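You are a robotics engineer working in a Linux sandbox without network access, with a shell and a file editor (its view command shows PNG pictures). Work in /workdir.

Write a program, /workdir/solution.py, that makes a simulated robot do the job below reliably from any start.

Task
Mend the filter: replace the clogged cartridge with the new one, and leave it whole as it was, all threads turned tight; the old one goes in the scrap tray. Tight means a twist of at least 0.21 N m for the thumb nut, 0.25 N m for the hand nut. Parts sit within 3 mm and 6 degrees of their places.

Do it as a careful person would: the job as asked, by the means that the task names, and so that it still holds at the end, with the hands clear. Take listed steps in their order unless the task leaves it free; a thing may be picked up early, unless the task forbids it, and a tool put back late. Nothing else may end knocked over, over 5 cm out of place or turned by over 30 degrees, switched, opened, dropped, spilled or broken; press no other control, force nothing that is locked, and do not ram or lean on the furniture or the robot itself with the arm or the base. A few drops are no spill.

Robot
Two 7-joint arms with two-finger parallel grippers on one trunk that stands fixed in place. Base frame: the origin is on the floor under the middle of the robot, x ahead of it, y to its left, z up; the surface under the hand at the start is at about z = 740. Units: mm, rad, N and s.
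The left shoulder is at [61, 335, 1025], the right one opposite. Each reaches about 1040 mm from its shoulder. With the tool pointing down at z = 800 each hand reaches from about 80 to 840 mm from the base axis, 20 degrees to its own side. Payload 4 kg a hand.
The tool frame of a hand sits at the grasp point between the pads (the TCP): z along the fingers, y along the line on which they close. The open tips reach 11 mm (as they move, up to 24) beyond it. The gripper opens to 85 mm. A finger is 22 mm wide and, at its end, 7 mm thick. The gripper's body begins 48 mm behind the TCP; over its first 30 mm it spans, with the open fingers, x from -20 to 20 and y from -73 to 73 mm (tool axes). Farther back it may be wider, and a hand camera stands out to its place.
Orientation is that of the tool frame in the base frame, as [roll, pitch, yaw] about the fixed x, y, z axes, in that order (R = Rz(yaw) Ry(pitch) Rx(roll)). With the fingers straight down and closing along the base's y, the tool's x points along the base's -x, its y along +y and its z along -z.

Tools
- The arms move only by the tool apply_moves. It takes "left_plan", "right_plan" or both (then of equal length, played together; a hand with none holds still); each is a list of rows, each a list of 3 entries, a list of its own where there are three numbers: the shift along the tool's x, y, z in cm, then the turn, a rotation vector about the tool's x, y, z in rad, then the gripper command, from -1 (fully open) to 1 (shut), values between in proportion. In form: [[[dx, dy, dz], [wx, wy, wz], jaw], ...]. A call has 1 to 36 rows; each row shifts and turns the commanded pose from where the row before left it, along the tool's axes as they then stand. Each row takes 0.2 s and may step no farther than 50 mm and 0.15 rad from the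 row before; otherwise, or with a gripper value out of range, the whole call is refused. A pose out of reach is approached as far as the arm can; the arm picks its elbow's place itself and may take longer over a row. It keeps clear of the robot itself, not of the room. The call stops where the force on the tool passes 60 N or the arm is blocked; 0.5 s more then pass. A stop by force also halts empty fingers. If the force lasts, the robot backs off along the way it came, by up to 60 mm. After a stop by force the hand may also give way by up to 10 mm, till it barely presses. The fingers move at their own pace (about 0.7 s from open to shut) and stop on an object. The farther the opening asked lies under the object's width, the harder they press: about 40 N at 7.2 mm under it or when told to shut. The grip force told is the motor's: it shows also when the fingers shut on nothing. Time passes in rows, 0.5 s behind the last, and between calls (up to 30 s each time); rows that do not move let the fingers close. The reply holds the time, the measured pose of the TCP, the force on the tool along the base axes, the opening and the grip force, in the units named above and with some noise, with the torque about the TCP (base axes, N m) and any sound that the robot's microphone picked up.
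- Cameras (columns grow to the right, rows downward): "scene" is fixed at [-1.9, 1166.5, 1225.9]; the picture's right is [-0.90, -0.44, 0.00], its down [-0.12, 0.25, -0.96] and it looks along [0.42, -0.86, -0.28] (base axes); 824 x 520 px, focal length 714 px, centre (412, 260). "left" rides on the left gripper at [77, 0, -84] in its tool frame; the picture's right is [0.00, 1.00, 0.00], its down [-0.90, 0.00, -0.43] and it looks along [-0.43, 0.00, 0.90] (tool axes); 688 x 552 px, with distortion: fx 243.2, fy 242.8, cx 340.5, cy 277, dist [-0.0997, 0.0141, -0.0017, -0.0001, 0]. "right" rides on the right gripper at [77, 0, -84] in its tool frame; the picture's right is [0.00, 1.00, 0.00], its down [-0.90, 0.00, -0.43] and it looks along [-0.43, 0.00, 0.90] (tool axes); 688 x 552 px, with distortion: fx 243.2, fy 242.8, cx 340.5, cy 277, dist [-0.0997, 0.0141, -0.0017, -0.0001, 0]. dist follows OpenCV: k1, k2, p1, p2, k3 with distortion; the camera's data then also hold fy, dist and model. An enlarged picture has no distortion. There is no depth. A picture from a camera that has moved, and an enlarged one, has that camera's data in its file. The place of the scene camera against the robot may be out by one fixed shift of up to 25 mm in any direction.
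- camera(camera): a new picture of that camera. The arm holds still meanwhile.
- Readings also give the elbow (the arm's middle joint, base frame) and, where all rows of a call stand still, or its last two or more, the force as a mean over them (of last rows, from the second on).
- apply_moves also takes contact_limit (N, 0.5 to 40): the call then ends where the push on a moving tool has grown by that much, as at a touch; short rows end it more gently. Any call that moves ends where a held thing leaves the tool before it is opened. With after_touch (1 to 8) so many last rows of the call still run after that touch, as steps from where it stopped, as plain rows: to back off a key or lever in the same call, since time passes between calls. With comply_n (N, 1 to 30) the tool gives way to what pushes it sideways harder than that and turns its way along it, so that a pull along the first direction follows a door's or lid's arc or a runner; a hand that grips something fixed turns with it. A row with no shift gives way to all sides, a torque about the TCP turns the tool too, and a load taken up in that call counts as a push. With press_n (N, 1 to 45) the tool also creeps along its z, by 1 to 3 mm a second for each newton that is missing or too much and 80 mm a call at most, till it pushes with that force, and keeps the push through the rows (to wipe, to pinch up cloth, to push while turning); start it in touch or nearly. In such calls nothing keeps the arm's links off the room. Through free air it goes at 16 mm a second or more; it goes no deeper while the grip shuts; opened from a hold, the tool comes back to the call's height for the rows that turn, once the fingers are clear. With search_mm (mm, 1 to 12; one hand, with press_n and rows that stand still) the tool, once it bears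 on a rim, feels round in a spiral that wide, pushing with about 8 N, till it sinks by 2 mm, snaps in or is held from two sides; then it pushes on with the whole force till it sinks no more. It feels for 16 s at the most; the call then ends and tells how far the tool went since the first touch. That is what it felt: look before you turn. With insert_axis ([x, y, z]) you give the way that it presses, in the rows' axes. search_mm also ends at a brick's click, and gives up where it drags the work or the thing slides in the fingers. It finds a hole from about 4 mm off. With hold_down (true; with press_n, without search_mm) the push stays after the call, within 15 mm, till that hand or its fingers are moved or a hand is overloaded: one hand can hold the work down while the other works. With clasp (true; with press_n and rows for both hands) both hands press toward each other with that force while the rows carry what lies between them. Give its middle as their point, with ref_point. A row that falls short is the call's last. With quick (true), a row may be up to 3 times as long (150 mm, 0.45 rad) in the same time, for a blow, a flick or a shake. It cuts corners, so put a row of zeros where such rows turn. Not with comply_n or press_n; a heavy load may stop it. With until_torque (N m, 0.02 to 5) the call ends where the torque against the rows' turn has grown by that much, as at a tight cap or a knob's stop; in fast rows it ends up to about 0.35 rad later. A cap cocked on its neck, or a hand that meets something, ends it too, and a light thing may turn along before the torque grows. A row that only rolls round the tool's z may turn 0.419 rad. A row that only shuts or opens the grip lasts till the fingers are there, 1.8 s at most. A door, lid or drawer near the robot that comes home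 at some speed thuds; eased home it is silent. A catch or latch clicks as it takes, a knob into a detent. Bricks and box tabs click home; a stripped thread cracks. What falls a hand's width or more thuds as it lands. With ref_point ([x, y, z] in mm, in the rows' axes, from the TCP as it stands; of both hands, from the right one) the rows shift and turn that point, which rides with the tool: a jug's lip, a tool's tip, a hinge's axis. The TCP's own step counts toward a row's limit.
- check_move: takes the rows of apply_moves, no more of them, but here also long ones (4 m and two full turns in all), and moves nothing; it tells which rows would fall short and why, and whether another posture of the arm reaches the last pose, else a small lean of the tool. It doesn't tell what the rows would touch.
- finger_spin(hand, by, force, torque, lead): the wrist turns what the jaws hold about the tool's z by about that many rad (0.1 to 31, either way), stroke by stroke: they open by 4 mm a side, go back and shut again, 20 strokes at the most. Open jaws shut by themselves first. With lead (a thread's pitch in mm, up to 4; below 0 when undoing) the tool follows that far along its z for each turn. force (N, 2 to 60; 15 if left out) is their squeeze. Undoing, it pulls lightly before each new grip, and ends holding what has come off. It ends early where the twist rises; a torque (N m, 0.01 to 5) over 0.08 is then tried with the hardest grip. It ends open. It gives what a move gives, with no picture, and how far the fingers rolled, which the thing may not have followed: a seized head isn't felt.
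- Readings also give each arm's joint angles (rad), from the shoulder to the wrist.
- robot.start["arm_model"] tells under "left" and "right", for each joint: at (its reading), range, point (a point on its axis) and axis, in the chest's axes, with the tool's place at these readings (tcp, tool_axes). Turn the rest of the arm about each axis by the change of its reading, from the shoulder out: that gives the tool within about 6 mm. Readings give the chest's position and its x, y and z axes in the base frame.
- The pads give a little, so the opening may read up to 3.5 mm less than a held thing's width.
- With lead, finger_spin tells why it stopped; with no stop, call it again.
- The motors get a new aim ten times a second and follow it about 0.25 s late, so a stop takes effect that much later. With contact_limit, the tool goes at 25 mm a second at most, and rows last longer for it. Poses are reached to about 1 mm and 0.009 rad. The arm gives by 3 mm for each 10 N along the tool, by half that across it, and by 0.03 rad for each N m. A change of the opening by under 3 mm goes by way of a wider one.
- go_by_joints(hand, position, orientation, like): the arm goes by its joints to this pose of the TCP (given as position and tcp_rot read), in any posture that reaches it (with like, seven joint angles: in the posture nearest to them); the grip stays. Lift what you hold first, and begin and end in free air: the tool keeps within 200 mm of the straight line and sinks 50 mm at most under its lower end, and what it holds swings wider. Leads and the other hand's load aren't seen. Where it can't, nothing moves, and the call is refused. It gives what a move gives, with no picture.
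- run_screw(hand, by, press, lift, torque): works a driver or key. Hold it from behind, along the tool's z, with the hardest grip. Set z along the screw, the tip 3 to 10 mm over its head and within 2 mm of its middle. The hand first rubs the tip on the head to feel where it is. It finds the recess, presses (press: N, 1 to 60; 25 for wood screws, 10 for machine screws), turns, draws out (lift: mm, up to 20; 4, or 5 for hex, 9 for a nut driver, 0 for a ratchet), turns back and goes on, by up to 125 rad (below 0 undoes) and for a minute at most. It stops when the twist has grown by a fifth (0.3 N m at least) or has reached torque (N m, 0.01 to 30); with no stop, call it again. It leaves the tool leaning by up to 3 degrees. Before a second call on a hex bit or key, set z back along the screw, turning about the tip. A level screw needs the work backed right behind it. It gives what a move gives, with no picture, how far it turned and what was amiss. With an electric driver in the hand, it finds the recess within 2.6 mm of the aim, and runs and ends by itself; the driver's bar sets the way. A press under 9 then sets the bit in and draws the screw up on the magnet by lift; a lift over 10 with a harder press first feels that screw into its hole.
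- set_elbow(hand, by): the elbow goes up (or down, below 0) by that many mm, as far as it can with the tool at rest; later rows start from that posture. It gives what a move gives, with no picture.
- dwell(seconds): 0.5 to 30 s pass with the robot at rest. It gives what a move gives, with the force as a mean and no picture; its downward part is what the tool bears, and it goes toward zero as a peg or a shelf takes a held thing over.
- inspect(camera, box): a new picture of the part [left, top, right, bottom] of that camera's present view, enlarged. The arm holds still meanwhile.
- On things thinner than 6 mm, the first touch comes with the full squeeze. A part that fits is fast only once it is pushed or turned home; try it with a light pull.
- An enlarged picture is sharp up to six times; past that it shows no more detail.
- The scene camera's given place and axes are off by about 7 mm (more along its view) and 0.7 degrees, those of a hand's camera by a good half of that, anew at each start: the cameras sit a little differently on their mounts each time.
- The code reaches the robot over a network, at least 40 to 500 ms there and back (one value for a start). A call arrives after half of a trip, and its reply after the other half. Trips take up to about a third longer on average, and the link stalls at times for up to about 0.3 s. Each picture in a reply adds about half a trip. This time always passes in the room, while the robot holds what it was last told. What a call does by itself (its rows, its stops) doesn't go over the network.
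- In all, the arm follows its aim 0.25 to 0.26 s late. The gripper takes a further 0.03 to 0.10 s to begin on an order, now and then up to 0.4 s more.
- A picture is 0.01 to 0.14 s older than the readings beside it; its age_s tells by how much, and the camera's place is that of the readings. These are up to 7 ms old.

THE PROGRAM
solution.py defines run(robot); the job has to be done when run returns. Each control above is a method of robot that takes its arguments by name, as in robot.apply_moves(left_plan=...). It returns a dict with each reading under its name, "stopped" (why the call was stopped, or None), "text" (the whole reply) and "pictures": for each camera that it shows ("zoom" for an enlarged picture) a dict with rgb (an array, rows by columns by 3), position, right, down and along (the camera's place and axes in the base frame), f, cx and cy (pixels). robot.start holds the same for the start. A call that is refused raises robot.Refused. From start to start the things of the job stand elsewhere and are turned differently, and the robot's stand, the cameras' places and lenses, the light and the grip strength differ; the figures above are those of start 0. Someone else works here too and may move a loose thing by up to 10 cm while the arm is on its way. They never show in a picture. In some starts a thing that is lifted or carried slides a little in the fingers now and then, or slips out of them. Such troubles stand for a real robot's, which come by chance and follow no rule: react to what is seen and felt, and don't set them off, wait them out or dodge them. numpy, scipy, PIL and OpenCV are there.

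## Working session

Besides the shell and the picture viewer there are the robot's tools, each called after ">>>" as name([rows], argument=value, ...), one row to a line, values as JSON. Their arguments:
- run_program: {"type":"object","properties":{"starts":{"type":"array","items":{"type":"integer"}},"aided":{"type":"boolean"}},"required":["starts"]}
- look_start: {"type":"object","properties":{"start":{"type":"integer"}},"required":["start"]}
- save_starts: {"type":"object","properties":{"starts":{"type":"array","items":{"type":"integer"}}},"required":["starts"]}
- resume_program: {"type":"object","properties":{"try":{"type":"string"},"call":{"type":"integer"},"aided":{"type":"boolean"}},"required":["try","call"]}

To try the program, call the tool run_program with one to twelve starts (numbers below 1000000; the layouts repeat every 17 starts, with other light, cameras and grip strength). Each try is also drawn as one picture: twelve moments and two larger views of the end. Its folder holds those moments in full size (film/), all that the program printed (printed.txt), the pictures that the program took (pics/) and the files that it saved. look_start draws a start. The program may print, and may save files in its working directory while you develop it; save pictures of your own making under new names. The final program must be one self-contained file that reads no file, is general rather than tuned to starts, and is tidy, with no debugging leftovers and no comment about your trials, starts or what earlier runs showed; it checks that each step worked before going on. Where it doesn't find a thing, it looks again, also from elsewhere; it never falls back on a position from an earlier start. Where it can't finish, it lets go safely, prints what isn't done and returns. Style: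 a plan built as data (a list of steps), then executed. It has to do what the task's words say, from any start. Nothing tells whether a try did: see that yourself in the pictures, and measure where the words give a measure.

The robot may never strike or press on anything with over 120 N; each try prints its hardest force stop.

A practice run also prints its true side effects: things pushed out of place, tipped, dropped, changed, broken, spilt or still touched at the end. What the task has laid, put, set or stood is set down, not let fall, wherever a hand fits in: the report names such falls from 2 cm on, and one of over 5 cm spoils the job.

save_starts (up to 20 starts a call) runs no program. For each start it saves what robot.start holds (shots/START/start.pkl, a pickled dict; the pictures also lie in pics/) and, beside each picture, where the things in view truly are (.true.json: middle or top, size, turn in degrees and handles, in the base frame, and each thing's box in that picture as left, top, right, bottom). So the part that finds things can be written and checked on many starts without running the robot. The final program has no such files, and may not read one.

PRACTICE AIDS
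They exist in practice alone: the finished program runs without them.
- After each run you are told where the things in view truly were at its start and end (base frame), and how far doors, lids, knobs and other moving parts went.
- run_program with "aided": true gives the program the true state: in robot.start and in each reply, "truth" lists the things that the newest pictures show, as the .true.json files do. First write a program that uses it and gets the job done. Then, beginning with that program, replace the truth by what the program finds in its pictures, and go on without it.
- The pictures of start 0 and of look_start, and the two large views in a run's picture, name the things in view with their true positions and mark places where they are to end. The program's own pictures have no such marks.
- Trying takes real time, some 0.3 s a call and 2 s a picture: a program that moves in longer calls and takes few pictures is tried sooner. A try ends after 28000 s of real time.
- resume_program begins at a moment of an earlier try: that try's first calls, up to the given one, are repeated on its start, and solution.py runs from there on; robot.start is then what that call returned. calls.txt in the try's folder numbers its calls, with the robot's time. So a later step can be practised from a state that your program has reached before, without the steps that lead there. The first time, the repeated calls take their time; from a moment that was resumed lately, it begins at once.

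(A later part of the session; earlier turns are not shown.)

View /workdir/pics/m_scene_0.png

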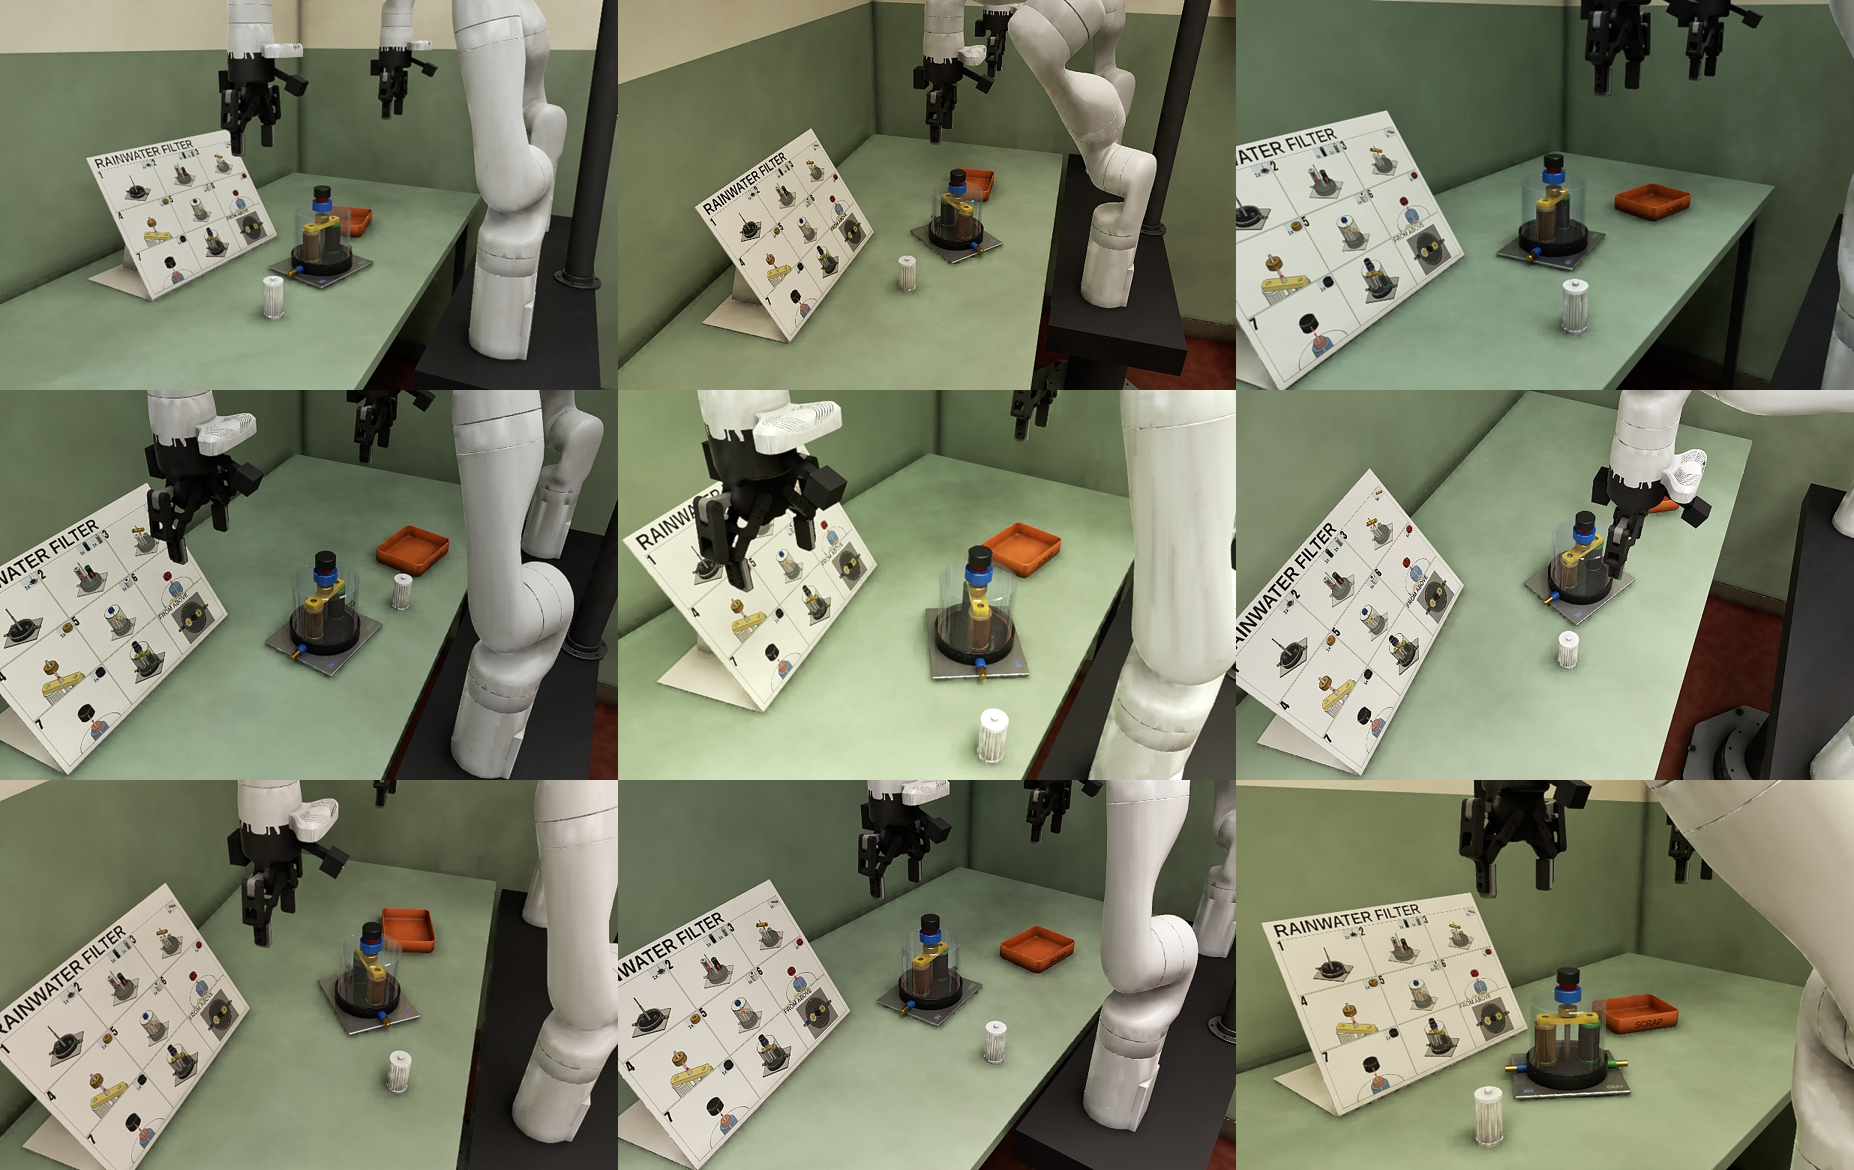

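View /workdir/pics/m_scene_1.png

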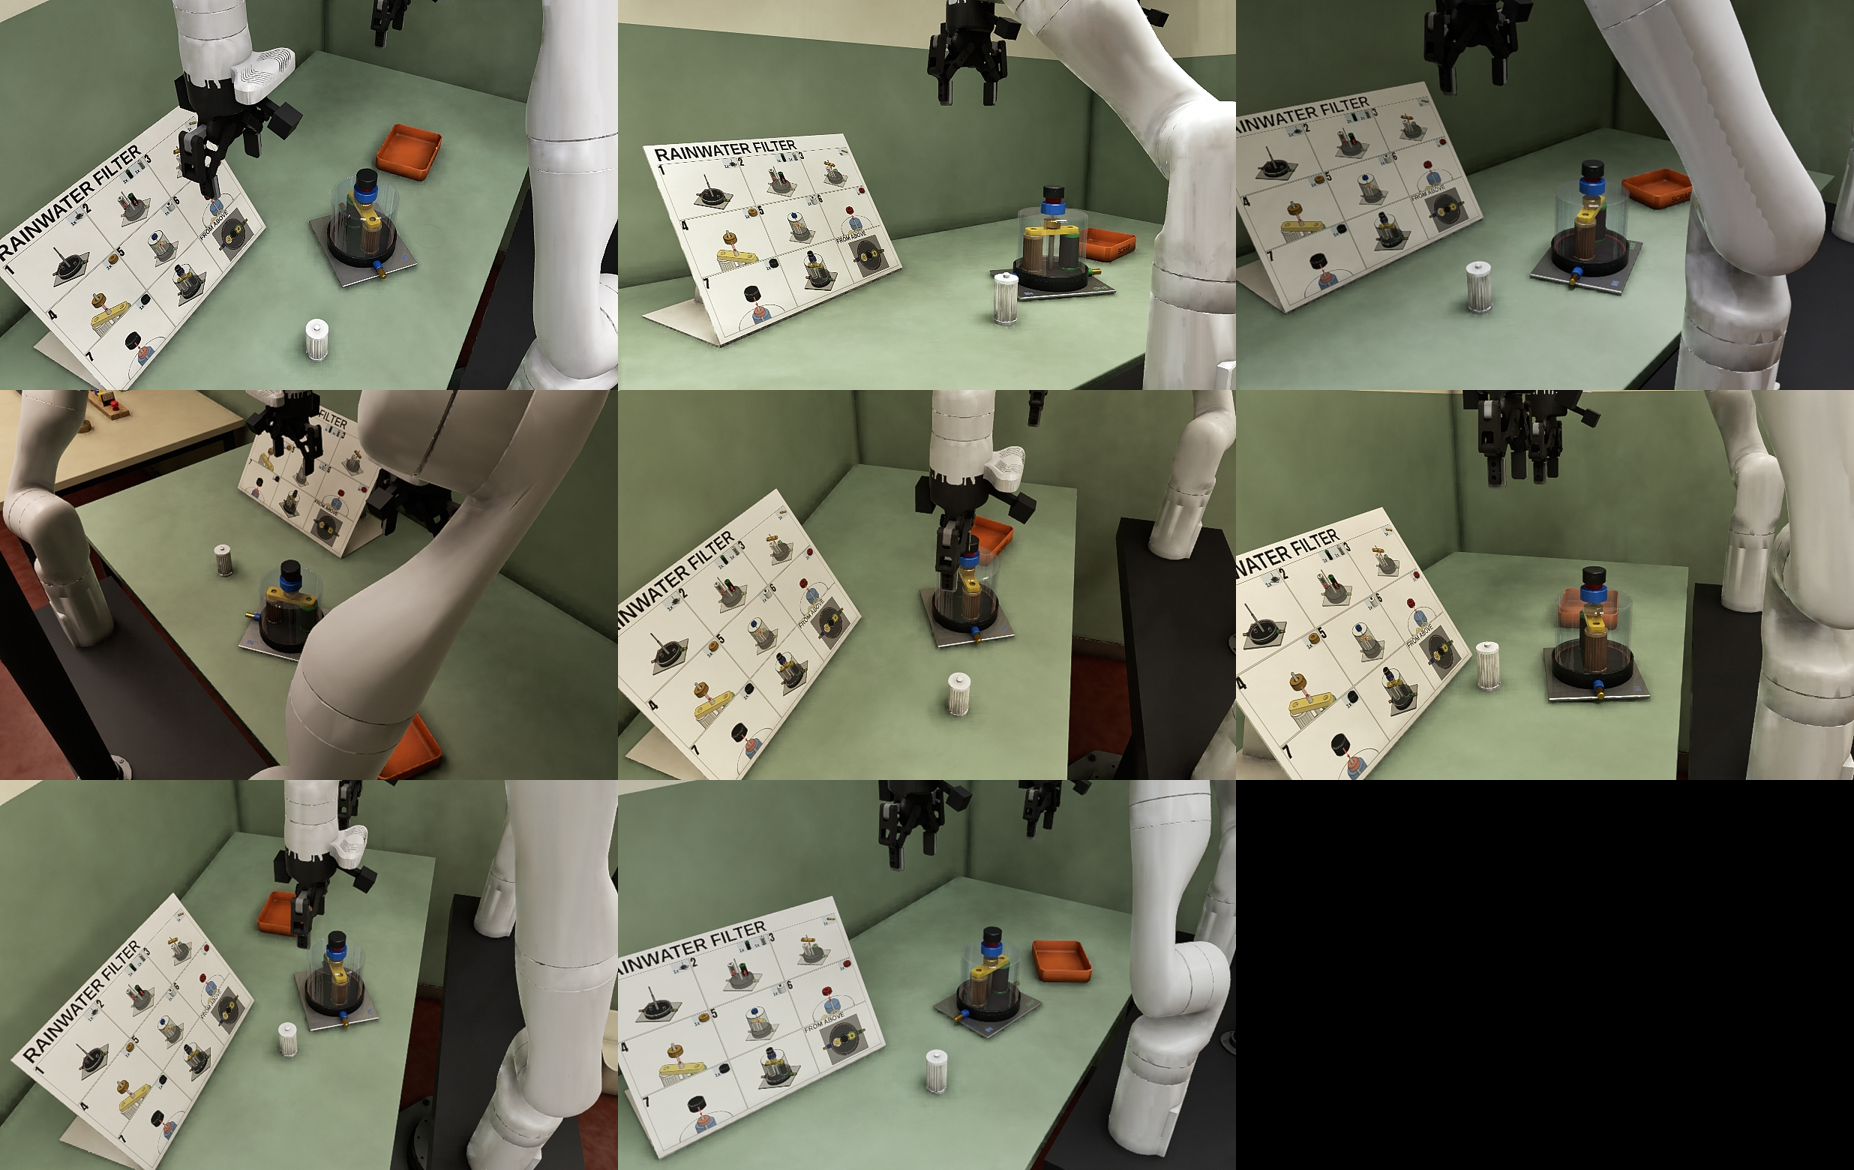

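View /workdir/pics/m_left_0.png

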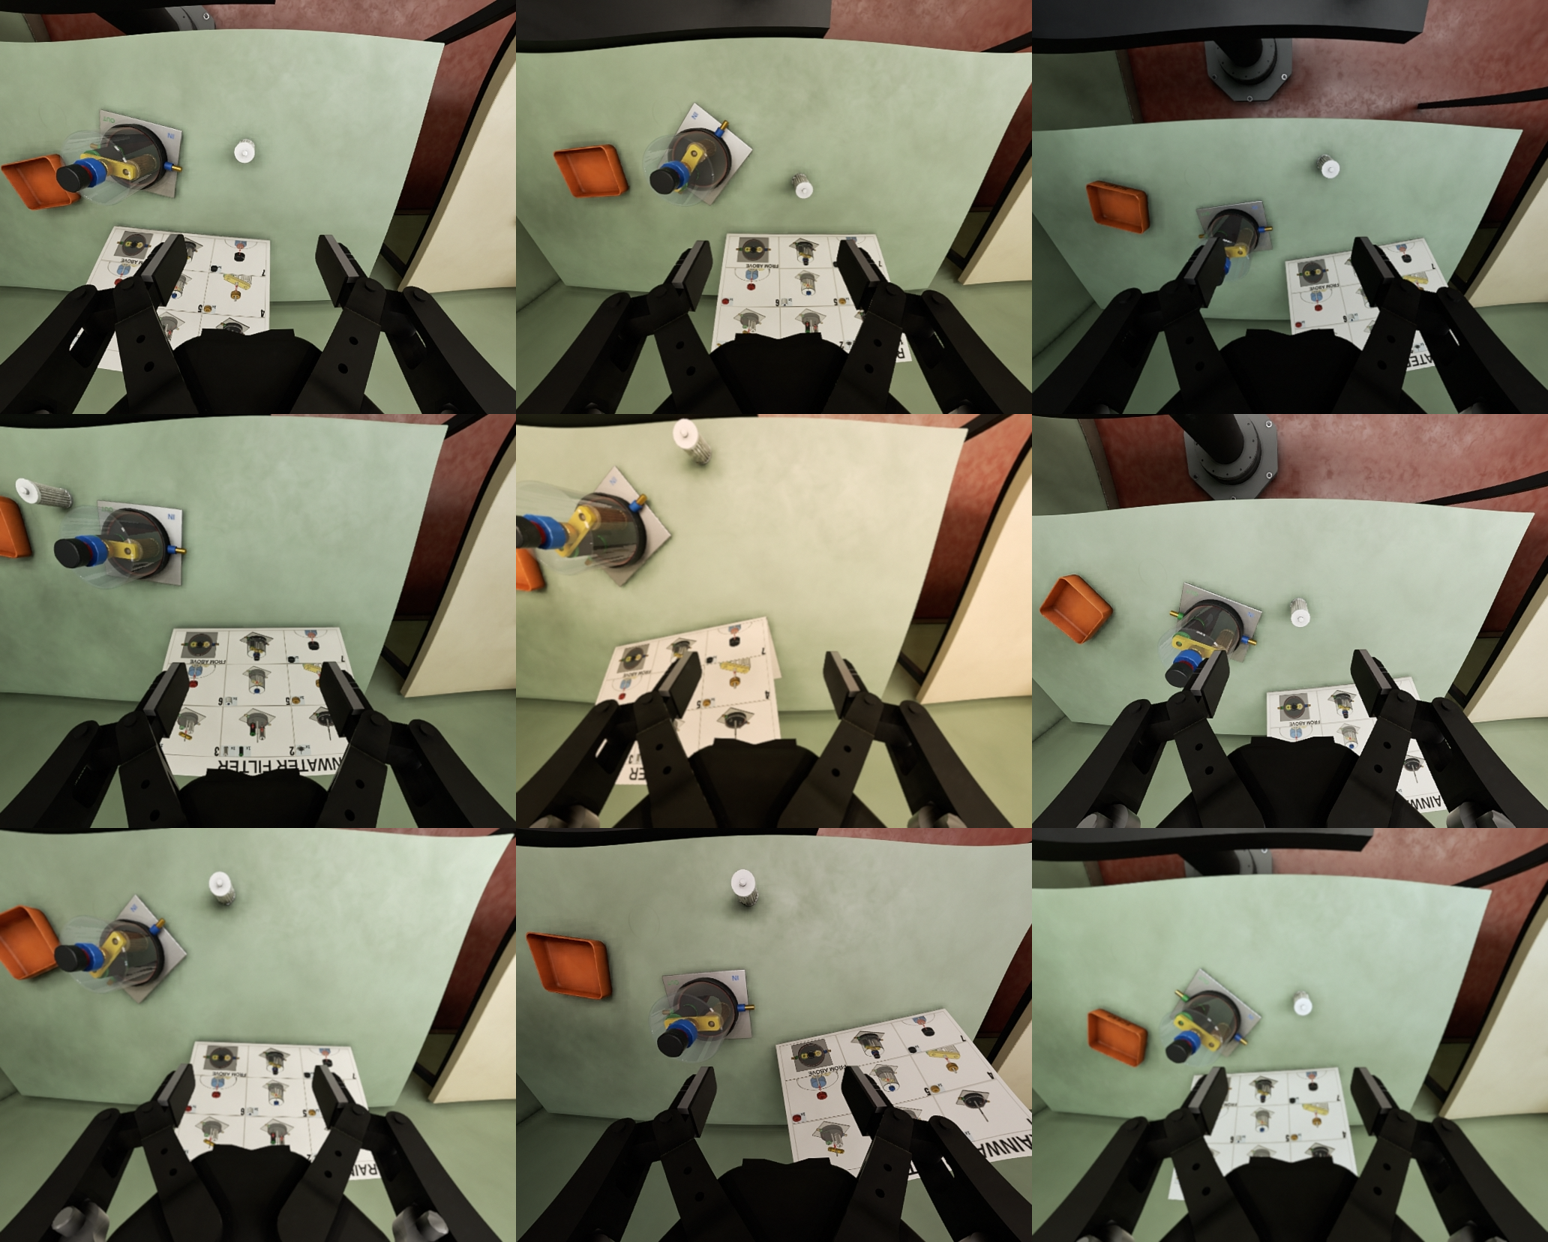

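View /workdir/pics/m_right_1.png

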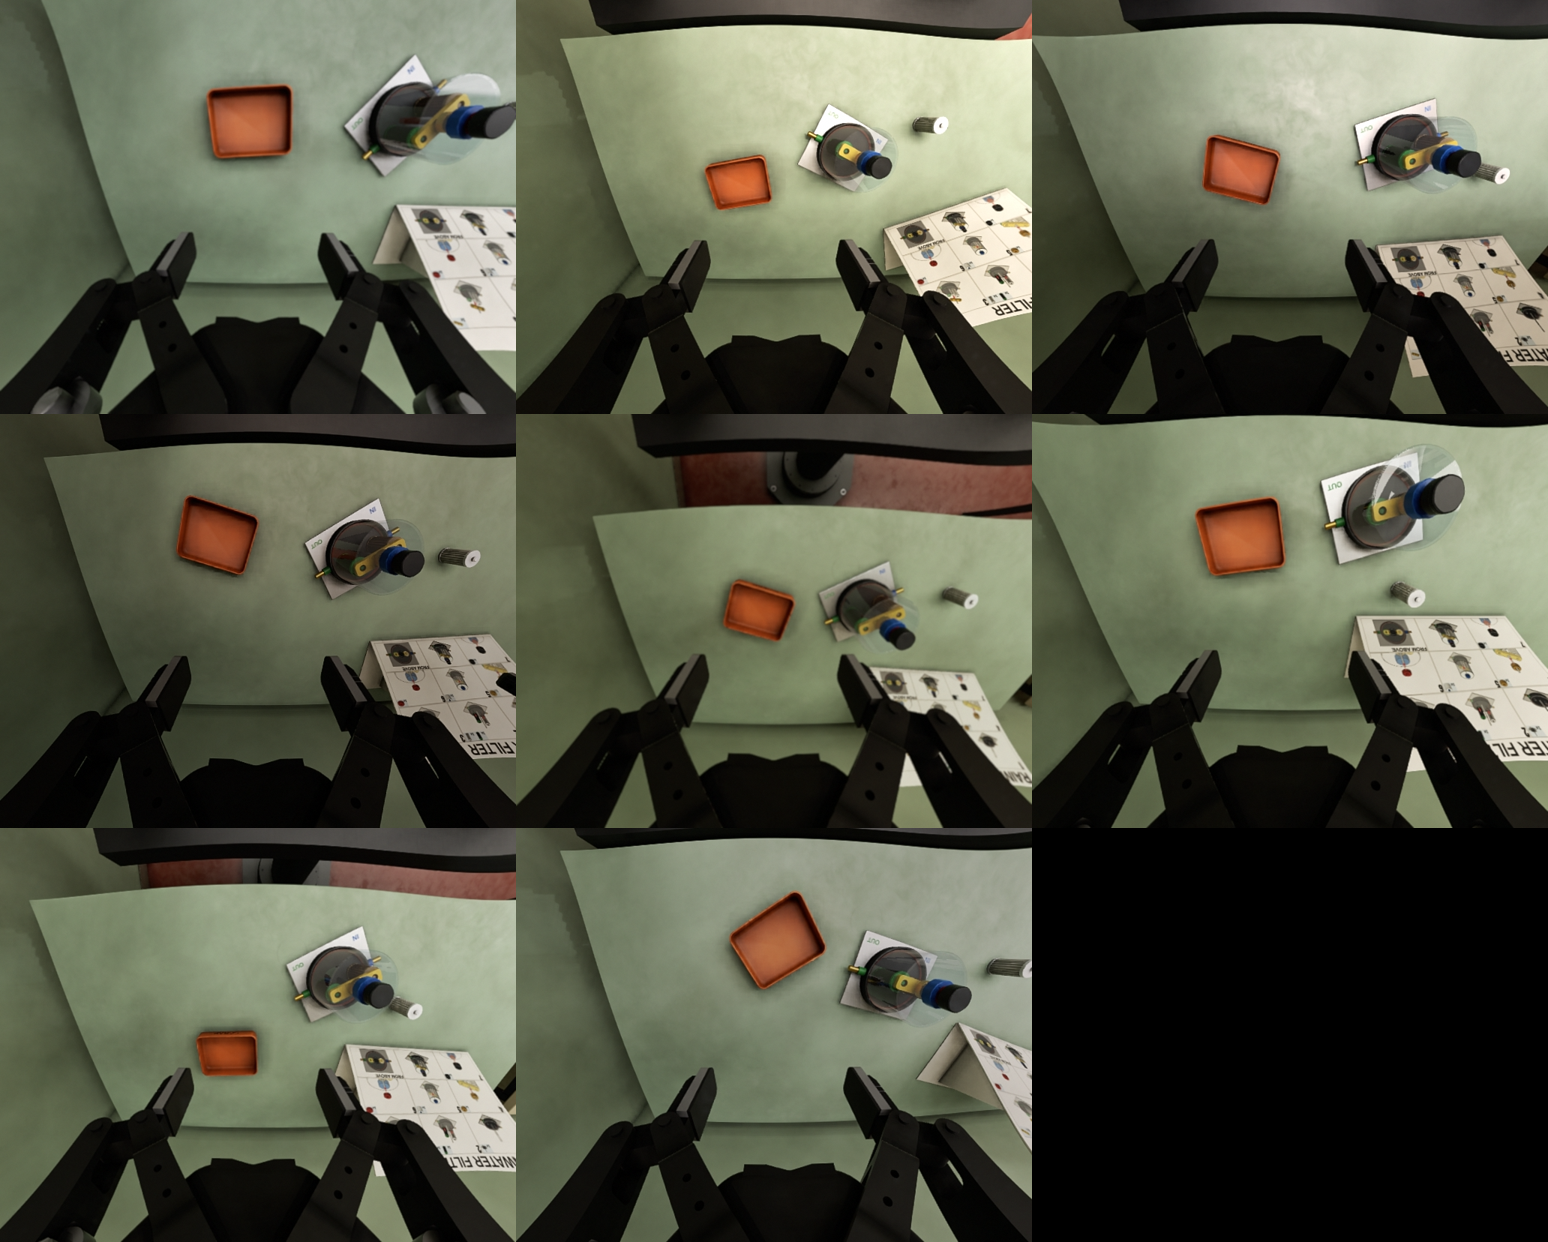

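```bash
cd /workdir; cat shots/10/pics/000_scene.true.json | python3 -c "
import json,sys
for t in json.load(sys.stdin)['things']: print(t['name'],t.get('box'))"
cat > solution.py <<'E'
def run(robot):
    for box in ([30,170,400,470],[40,220,160,340],[140,200,270,330],[240,190,370,320],[60,300,190,420],[160,280,290,400],[250,260,390,380],[80,360,220,470],[480,230,690,440],[530,235,630,335],[520,300,660,410],[480,350,560,445]):
        r=robot.inspect(camera='scene',box=box)
        p=r['pictures']['zoom']
        print(box,{k:(v if k!='rgb' else v.shape) for k,v in p.items()}, r['text'][:200])
E
```

```text
filter head [495, 287, 665, 400]
new cartridge [500, 363, 534, 435]
carbon cartridge [587, 309, 616, 363]
clamp bar [543, 301, 614, 315]
filter cover [531, 268, 627, 369]
sealing washer [570, 264, 591, 272]
thumb nut [567, 290, 591, 305]
hand nut [567, 246, 596, 265]
clogged cartridge [539, 310, 567, 366]
scrap None
scrap tray [614, 304, 691, 350]
filter leaflet [32, 178, 379, 464]
```

>>> run_program(starts=[10], aided=true)

```text
start 10: the program ran to its end; ended at 3 s after 12 calls; force stops 0; side effects: none; picture: runs/002_start10/film.png
truly, at the start (base frame, mm): filter head middle [440.0, 91.0, 827.0], turned -115.0 degrees; new cartridge middle [366.0, 283.0, 778.0], turned -59.0 degrees; carbon cartridge middle [425.0, 58.0, 804.0], turned -115.0 degrees; clamp bar middle [440.0, 91.0, 841.0], turned -115.0 degrees; filter cover middle [440.0, 91.0, 829.0], turned -115.0 degrees; sealing washer middle [440.0, 91.0, 898.0], turned -115.0 degrees; thumb nut middle [440.0, 91.0, 854.0], turned -115.0 degrees; hand nut middle [440.0, 91.0, 913.0], turned -115.0 degrees; clogged cartridge middle [455.0, 124.0, 804.0], turned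 -115.0 degrees; scrap top [517.0, -169.0, 744.0], turned -81.0 degrees; scrap tray middle [517.0, -169.0, 757.0], turned -81.0 degrees; filter leaflet middle [691.0, 492.0, 873.0], turned -71.0 degrees
truly, at the end (base frame, mm): filter head middle [440.0, 91.0, 827.0], turned -115.0 degrees; new cartridge middle [366.0, 283.0, 778.0], turned -59.0 degrees; carbon cartridge middle [425.0, 58.0, 804.0], turned -115.0 degrees; clamp bar middle [440.0, 91.0, 841.0], turned -115.0 degrees; filter cover middle [440.0, 91.0, 829.0], turned -115.0 degrees; sealing washer middle [440.0, 91.0, 898.0], turned -115.0 degrees; thumb nut middle [440.0, 91.0, 854.0], turned -115.0 degrees; hand nut middle [440.0, 91.0, 913.0], turned -115.0 degrees; clogged cartridge middle [455.0, 124.0, 804.0], turned -115.0 degrees; scrap top [517.0, -169.0, 744.0], turned -81.0 degrees; scrap tray middle [517.0, -169.0, 757.0], turned -81.0 degrees; filter leaflet middle [691.0, 492.0, 873.0], turned -71.0 degrees
12,  0.    ]), 'down': array([-0.1323,  0.1023, -0.9859]), 'along': array([ 0.7801, -0.6029, -0.1673]), 'f': 3095.5, 'cx': 1655.7, 'cy': -173.3, 'age_s': 0.045, 'rgb': (520, 824, 3)} 4.33 times; it has an f, cx and cy of its own
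[160, 280, 290, 400] {'position': array([-183.1,  846.8, 1068.1]), 'right': array([-0.6115, -0.7912,  0.    ]), 'down': array([-0.1323,  0.1023, -0.9859]), 'along': array([ 0.7801, -0.6029, -0.1673]), 'f': 3095.5, 'cx': 1222.3, 'cy': -86.7, 'age_s': 0.022, 'rgb': (520, 824, 3)} 4.33 times; it has an f, cx and cy of its own
[250, 260, 390, 380] {'position': array([-183.1,  846.8, 1068.1]), 'right': array([-0.6115, -0.7912,  0.    ]), 'down': array([-0.1323,  0.1023, -0.9859]), 'along': array([ 0.7801, -0.6029, -0.1673]), 'f': 3095.5, 'cx': 810.7, 'cy': 0.0, 'age_s': 0.042, 'rgb': (520, 824, 3)} 4.33 times; it has an f, cx and cy of its own
[80, 360, 220, 470] {'position': array([-183.1,  846.8, 1068.1]), 'right': array([-0.6115, -0.7912,  0.    ]), 'down': array([-0.1323,  0.1023, -0.9859]), 'along': array([ 0.7801, -0.6029, -0.1673]), 'f': 3376.9, 'cx': 1650.5, 'cy': -472.7, 'age_s': 0.019, 'rgb': (520, 824, 3)} 4.73 times; it has an f, cx and cy of its own
[480, 230, 690, 440] {'position': array([-183.1,  846.8, 1068.1]), 'right': array([-0.6115, -0.7912,  0.    ]), 'down': array([-0.1323,  0.1023, -0.9859]), 'along': array([ 0.7801, -0.6029, -0.1673]), 'f': 1768.9, 'cx': -16.4, 'cy': 74.3, 'age_s': 0.04, 'rgb': (520, 824, 3)} 2.48 times; it has an f, cx and cy of its own
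[530, 235, 630, 335] {'position': array([-183.1,  846.8, 1068.1]), 'right': array([-0.6115, -0.7912,  0.    ]), 'down': array([-0.1323,  0.1023, -0.9859]), 'along': array([ 0.7801, -0.6029, -0.1673]), 'f': 3714.6, 'cx': -461.6, 'cy': 130.0, 'age_s': 0.014, 'rgb': (520, 824, 3)} 5.20 times; it has an f, cx and cy of its own
[520, 300, 660, 410] {'position': array([-183.1,  846.8, 1068.1]), 'right': array([-0.6115, -0.7912,  0.    ]), 'down': array([-0.1323,  0.1023, -0.9859]), 'along': array([ 0.7801, -0.6029, -0.1673]), 'f': 3376.9, 'cx': -429.5, 'cy': -189.1, 'age_s': 0.024, 'rgb': (520, 824, 3)} 4.73 times; it has an f, cx and cy of its own
[480, 350, 560, 445] {'position': array([-183.1,  846.8, 1068.1]), 'right': array([-0.6115, -0.7912,  0.    ]), 'down': array([-0.1323,  0.1023, -0.9859]), 'along': array([ 0.7801, -0.6029, -0.1673]), 'f': 3910.1, 'cx': -179.2, 'cy': -492.6, 'age_s': 0.044, 'rgb': (520, 824, 3)} 5.47 times; it has an f, cx and cy of its own
```

```bash
cd /workdir; ls -R runs/002_start10; cat runs/002_start10/calls.txt | head -5
```

```text
runs/002_start10:
calls.txt
film
film.png
pics
printed.txt
solution.py

runs/002_start10/film:
00_0s.png
01_0s.png
02_0s.png
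03_0s.png
04_0s.png
05_0s.png
06_3s.png
07_3s.png
08_3s.png
09_3s.png
10_3s.png
11_3s.png

runs/002_start10/pics:
000_left.json
000_left.png
000_right.json
000_right.png
000_scene.json
000_scene.png
001_zoom.json
001_zoom.png
002_zoom.json
002_zoom.png
003_zoom.json
003_zoom.png
004_zoom.json
004_zoom.png
005_zoom.json
005_zoom.png
006_zoom.json
006_zoom.png
007_zoom.json
007_zoom.png
008_zoom.json
008_zoom.png
009_zoom.json
009_zoom.png
010_zoom.json
010_zoom.png
011_zoom.json
011_zoom.png
012_zoom.json
012_zoom.png
1 0.1 s inspect
2 0.4 s inspect
3 0.6 s inspect
4 0.8 s inspect
5 1.0 s inspect
```

```bash
cd /workdir; cat > mont.py <<'E'
import sys
from PIL import Image
def mont(files,out,cols=2,scale=1.0):
    ims=[Image.open(f).convert('RGB') for f in files]
    w=max(i.size[0] for i in ims);h=max(i.size[1] for i in ims)
    w=int(w*scale);h=int(h*scale)
    rows=(len(ims)+cols-1)//cols
    M=Image.new('RGB',(w*cols,h*rows))
    for k,im in enumerate(ims):
        M.paste(im.resize((int(im.size[0]*scale),int(im.size[1]*scale)),Image.LANCZOS),((k%cols)*w,(k//cols)*h))
    M.save(out)
if __name__=='__main__':
    mont(sys.argv[4:],sys.argv[1],int(sys.argv[2]),float(sys.argv[3]))
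E
P=runs/002_start10/pics; python3 mont.py pics/a.png 2 1 $P/00[2-7]_zoom.png;  python3 mont.py pics/b.png 2 1 $P/009_zoom.png $P/01[0-2]_zoom.png
```

```text
(no output)
```

View /workdir/pics/a.png

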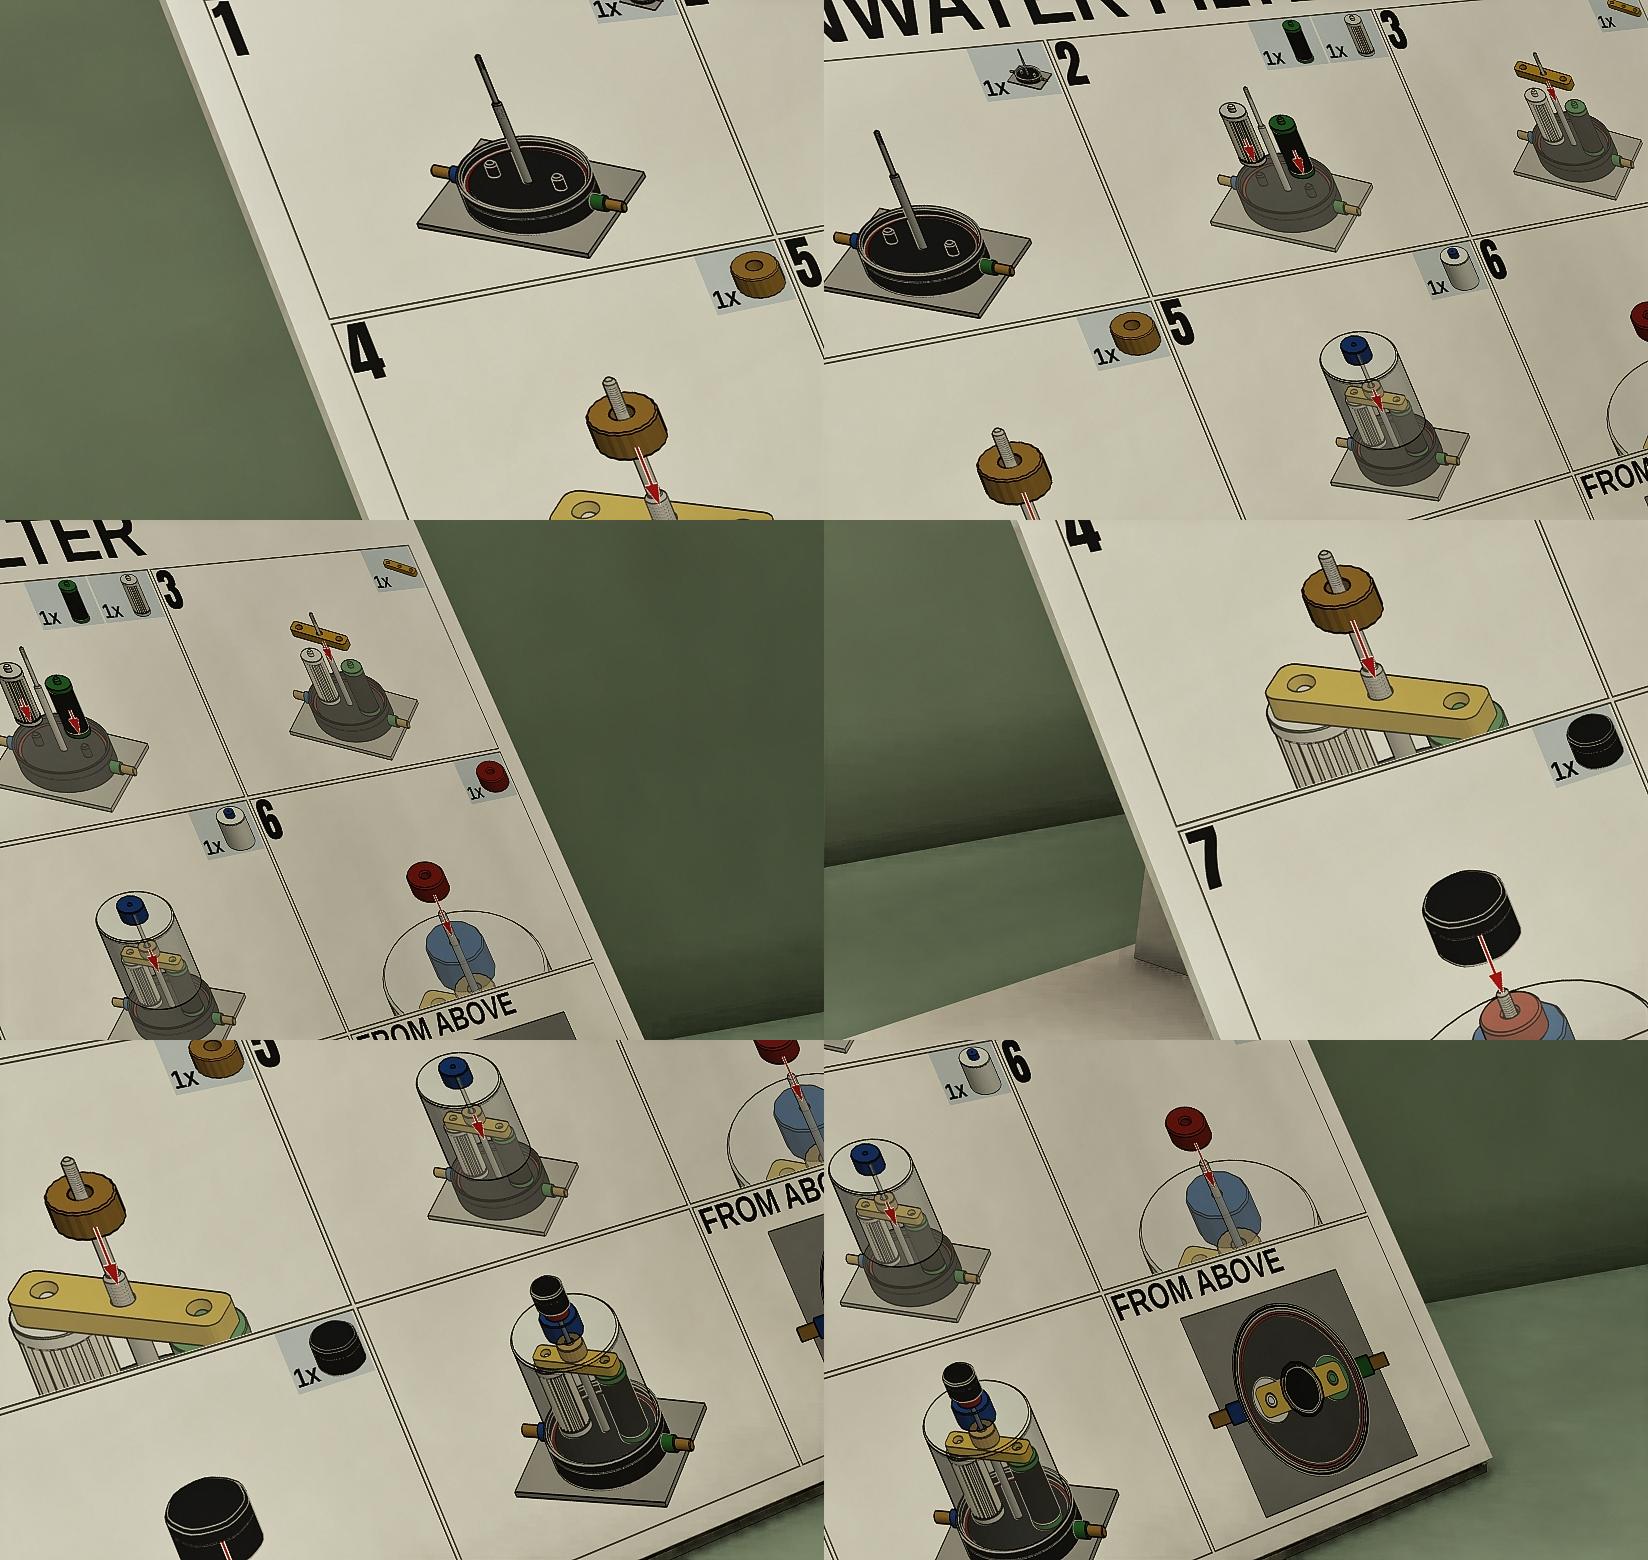

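View /workdir/pics/b.png

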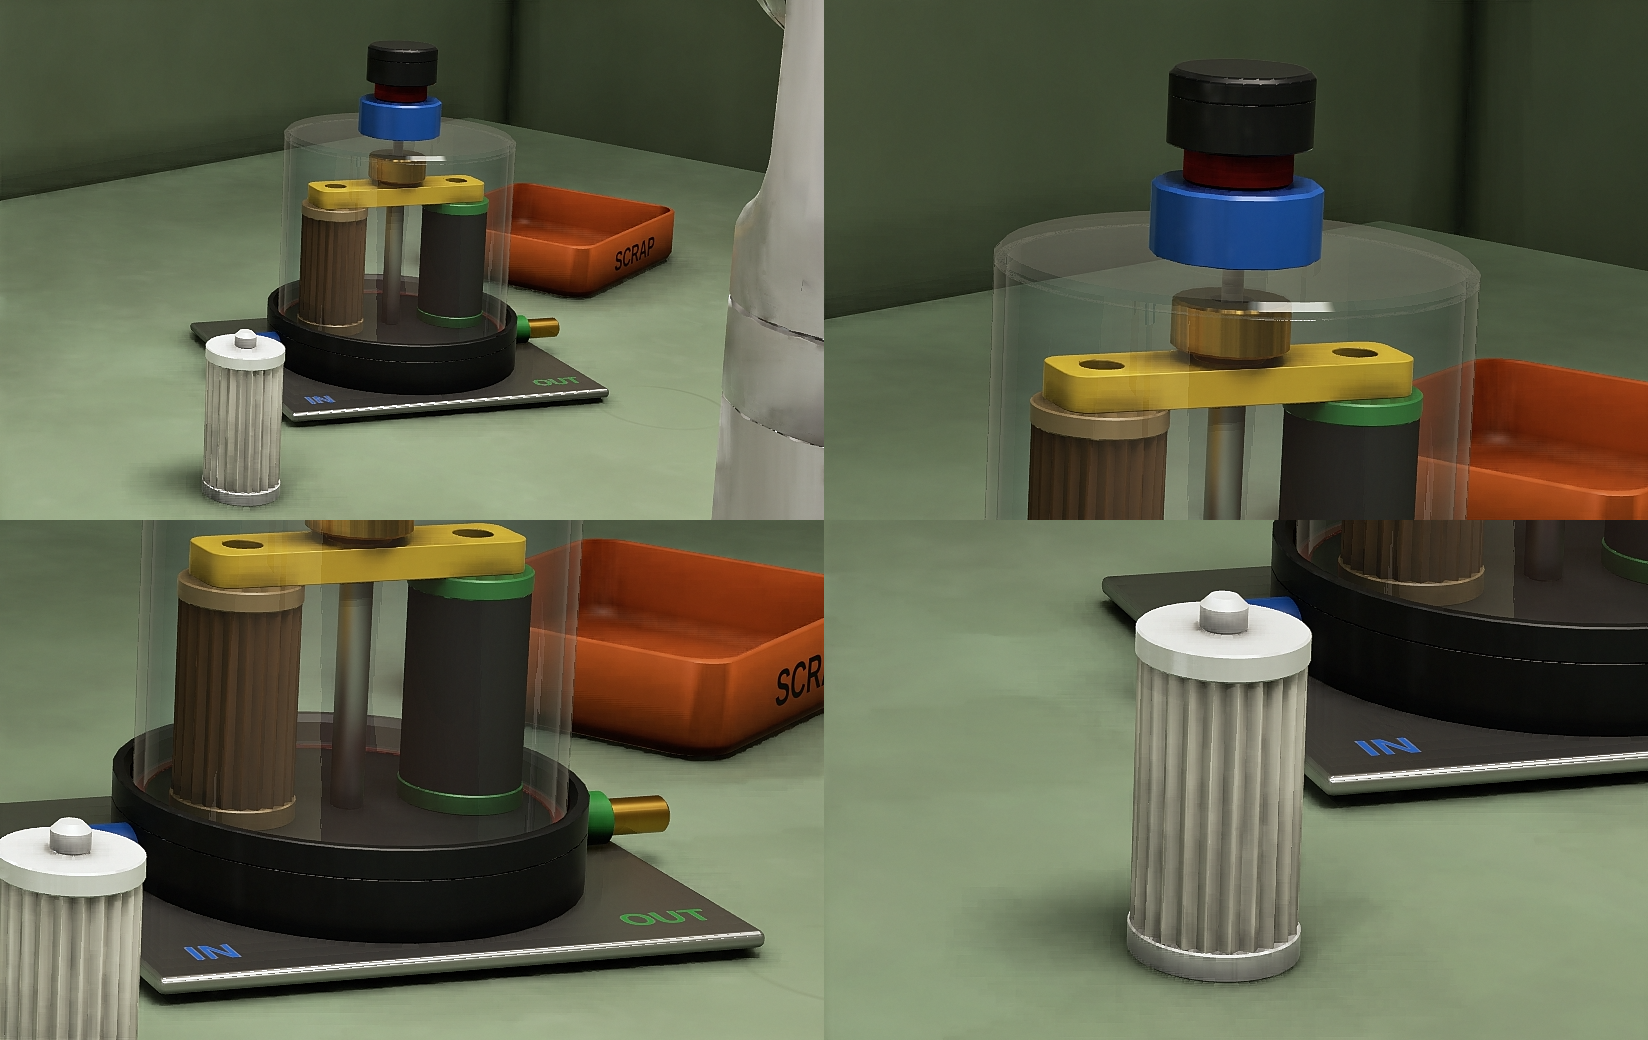

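```bash
cd /workdir; mkdir -p dev; cat > dev/lib0.py <<'E'
import math, time
import numpy as np
from scipy.spatial.transform import Rotation as Rot

def down(heading):
    c,s=math.cos(heading),math.sin(heading)
    return np.array([[-c,-s,0],[-s,c,0],[0,0,-1.0]])

class Arm:
    def __init__(s,robot,side):
        s.robot=robot;s.side=side;s.take(robot.start);s.jaw=-1.0
        if s.r[s.side+'_gripper_width']<80: s.jaw=1.0 if s.r[s.side+'_grip_force']>10 else s.r[s.side+'_gripper_width']/-42.5+1
    def take(s,r):
        s.r=r
        s.p=np.array(r[s.side+'_position'],float)
        s.R=Rot.from_euler('xyz',r[s.side+'_tcp_rot']).as_matrix()
        return r
    def show(s,tag):
        r=s.r;k=s.side
        print(tag,'t',r['clock'],'p',s.p,'hd %.1f'%math.degrees(math.atan2(-s.R[1,0],-s.R[0,0])),'z',s.R[:,2].round(3),'F',r[k+'_wrist_force'],'T',r[k+'_torque'],'w',r[k+'_gripper_width'],r[k+'_grip_force'],'q7',r[k+'_joint angles'][6],'stop',r['stopped'],'pics',list(r.get('pictures',{})))
    def rows(s,p,R,step=40,turn=0.14,jaw=None):
        if jaw is not None: s.jaw=jaw
        dp=np.array(p,float)-s.p
        w=Rot.from_matrix(s.R.T@R).as_rotvec()
        n=max(1,math.ceil(np.linalg.norm(dp)/step),math.ceil(np.linalg.norm(w)/turn))
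        rows=[];Rc=s.R
        for i in range(n):
            rows.append([(Rc.T@dp/n/10).tolist(),(w/n).tolist(),s.jaw])
            Rc=Rc@Rot.from_rotvec(w/n).as_matrix()
        return rows
    def play(s,rows,**kw):
        return s.take(s.robot.apply_moves(**{s.side+'_plan':rows},**kw))
    def go(s,p,R=None,step=40,jaw=None,**kw):
        return s.play(s.rows(p,s.R if R is None else R,step=step,jaw=jaw),**kw)
    def grip(s,jaw,n=1):
        s.jaw=jaw
        return s.play([[[0,0,0],[0,0,0],jaw]]*n)
def jaw_for(w): return float(np.clip(1-w/42.5,-1,1))
def truth(r,name):
    for t in r.get('truth',[]):
        if t['name']==name: return t
E
cat dev/lib0.py > solution.py; cat >> solution.py <<'E'
def run(robot):
    L=Arm(robot,'left');Rr=Arm(robot,'right')
    print(type(robot.start['truth']), str(robot.start['truth'])[:300])
    c=np.array([454,168.]);th=math.radians(-106)
    t=time.time()
    Rr.go([350,-300,1060]);Rr.show('r');print(Rr.r['text'],time.time()-t)
    L.take(Rr.r)
    L.go([*c,1000],down(th));L.show('above')
    L.go([*c,1000],down(th));L.show('above')
    L.go([*c,1000],down(th));L.show('above')
    r=robot.camera(camera='left');print(r['text'],r.keys())
    r=robot.inspect(camera='left',box=[240,200,440,360]);print(r['text'],r['pictures']['zoom']['rgb'].shape)
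    for w in (60,50,40,30,20,10,0,50):
        L.grip(jaw_for(w));L.show('w%d'%w)
    L.go([*c,927],down(th),contact_limit=10);L.show('down')
    L.go([*c,927],down(th));L.show('down')
    robot.camera(camera='left')
    robot.inspect(camera='scene',box=[360,180,500,320])
    t=time.time()
    L.take(robot.finger_spin(hand='left',by=-6.28,force=30,lead=-1.0));L.show('spin');print(L.r['text'],time.time()-t)
    r=robot.inspect(camera='scene',box=[360,180,500,320]);print(truth(r,'hand nut'))
E
```

```text
(no output)
```

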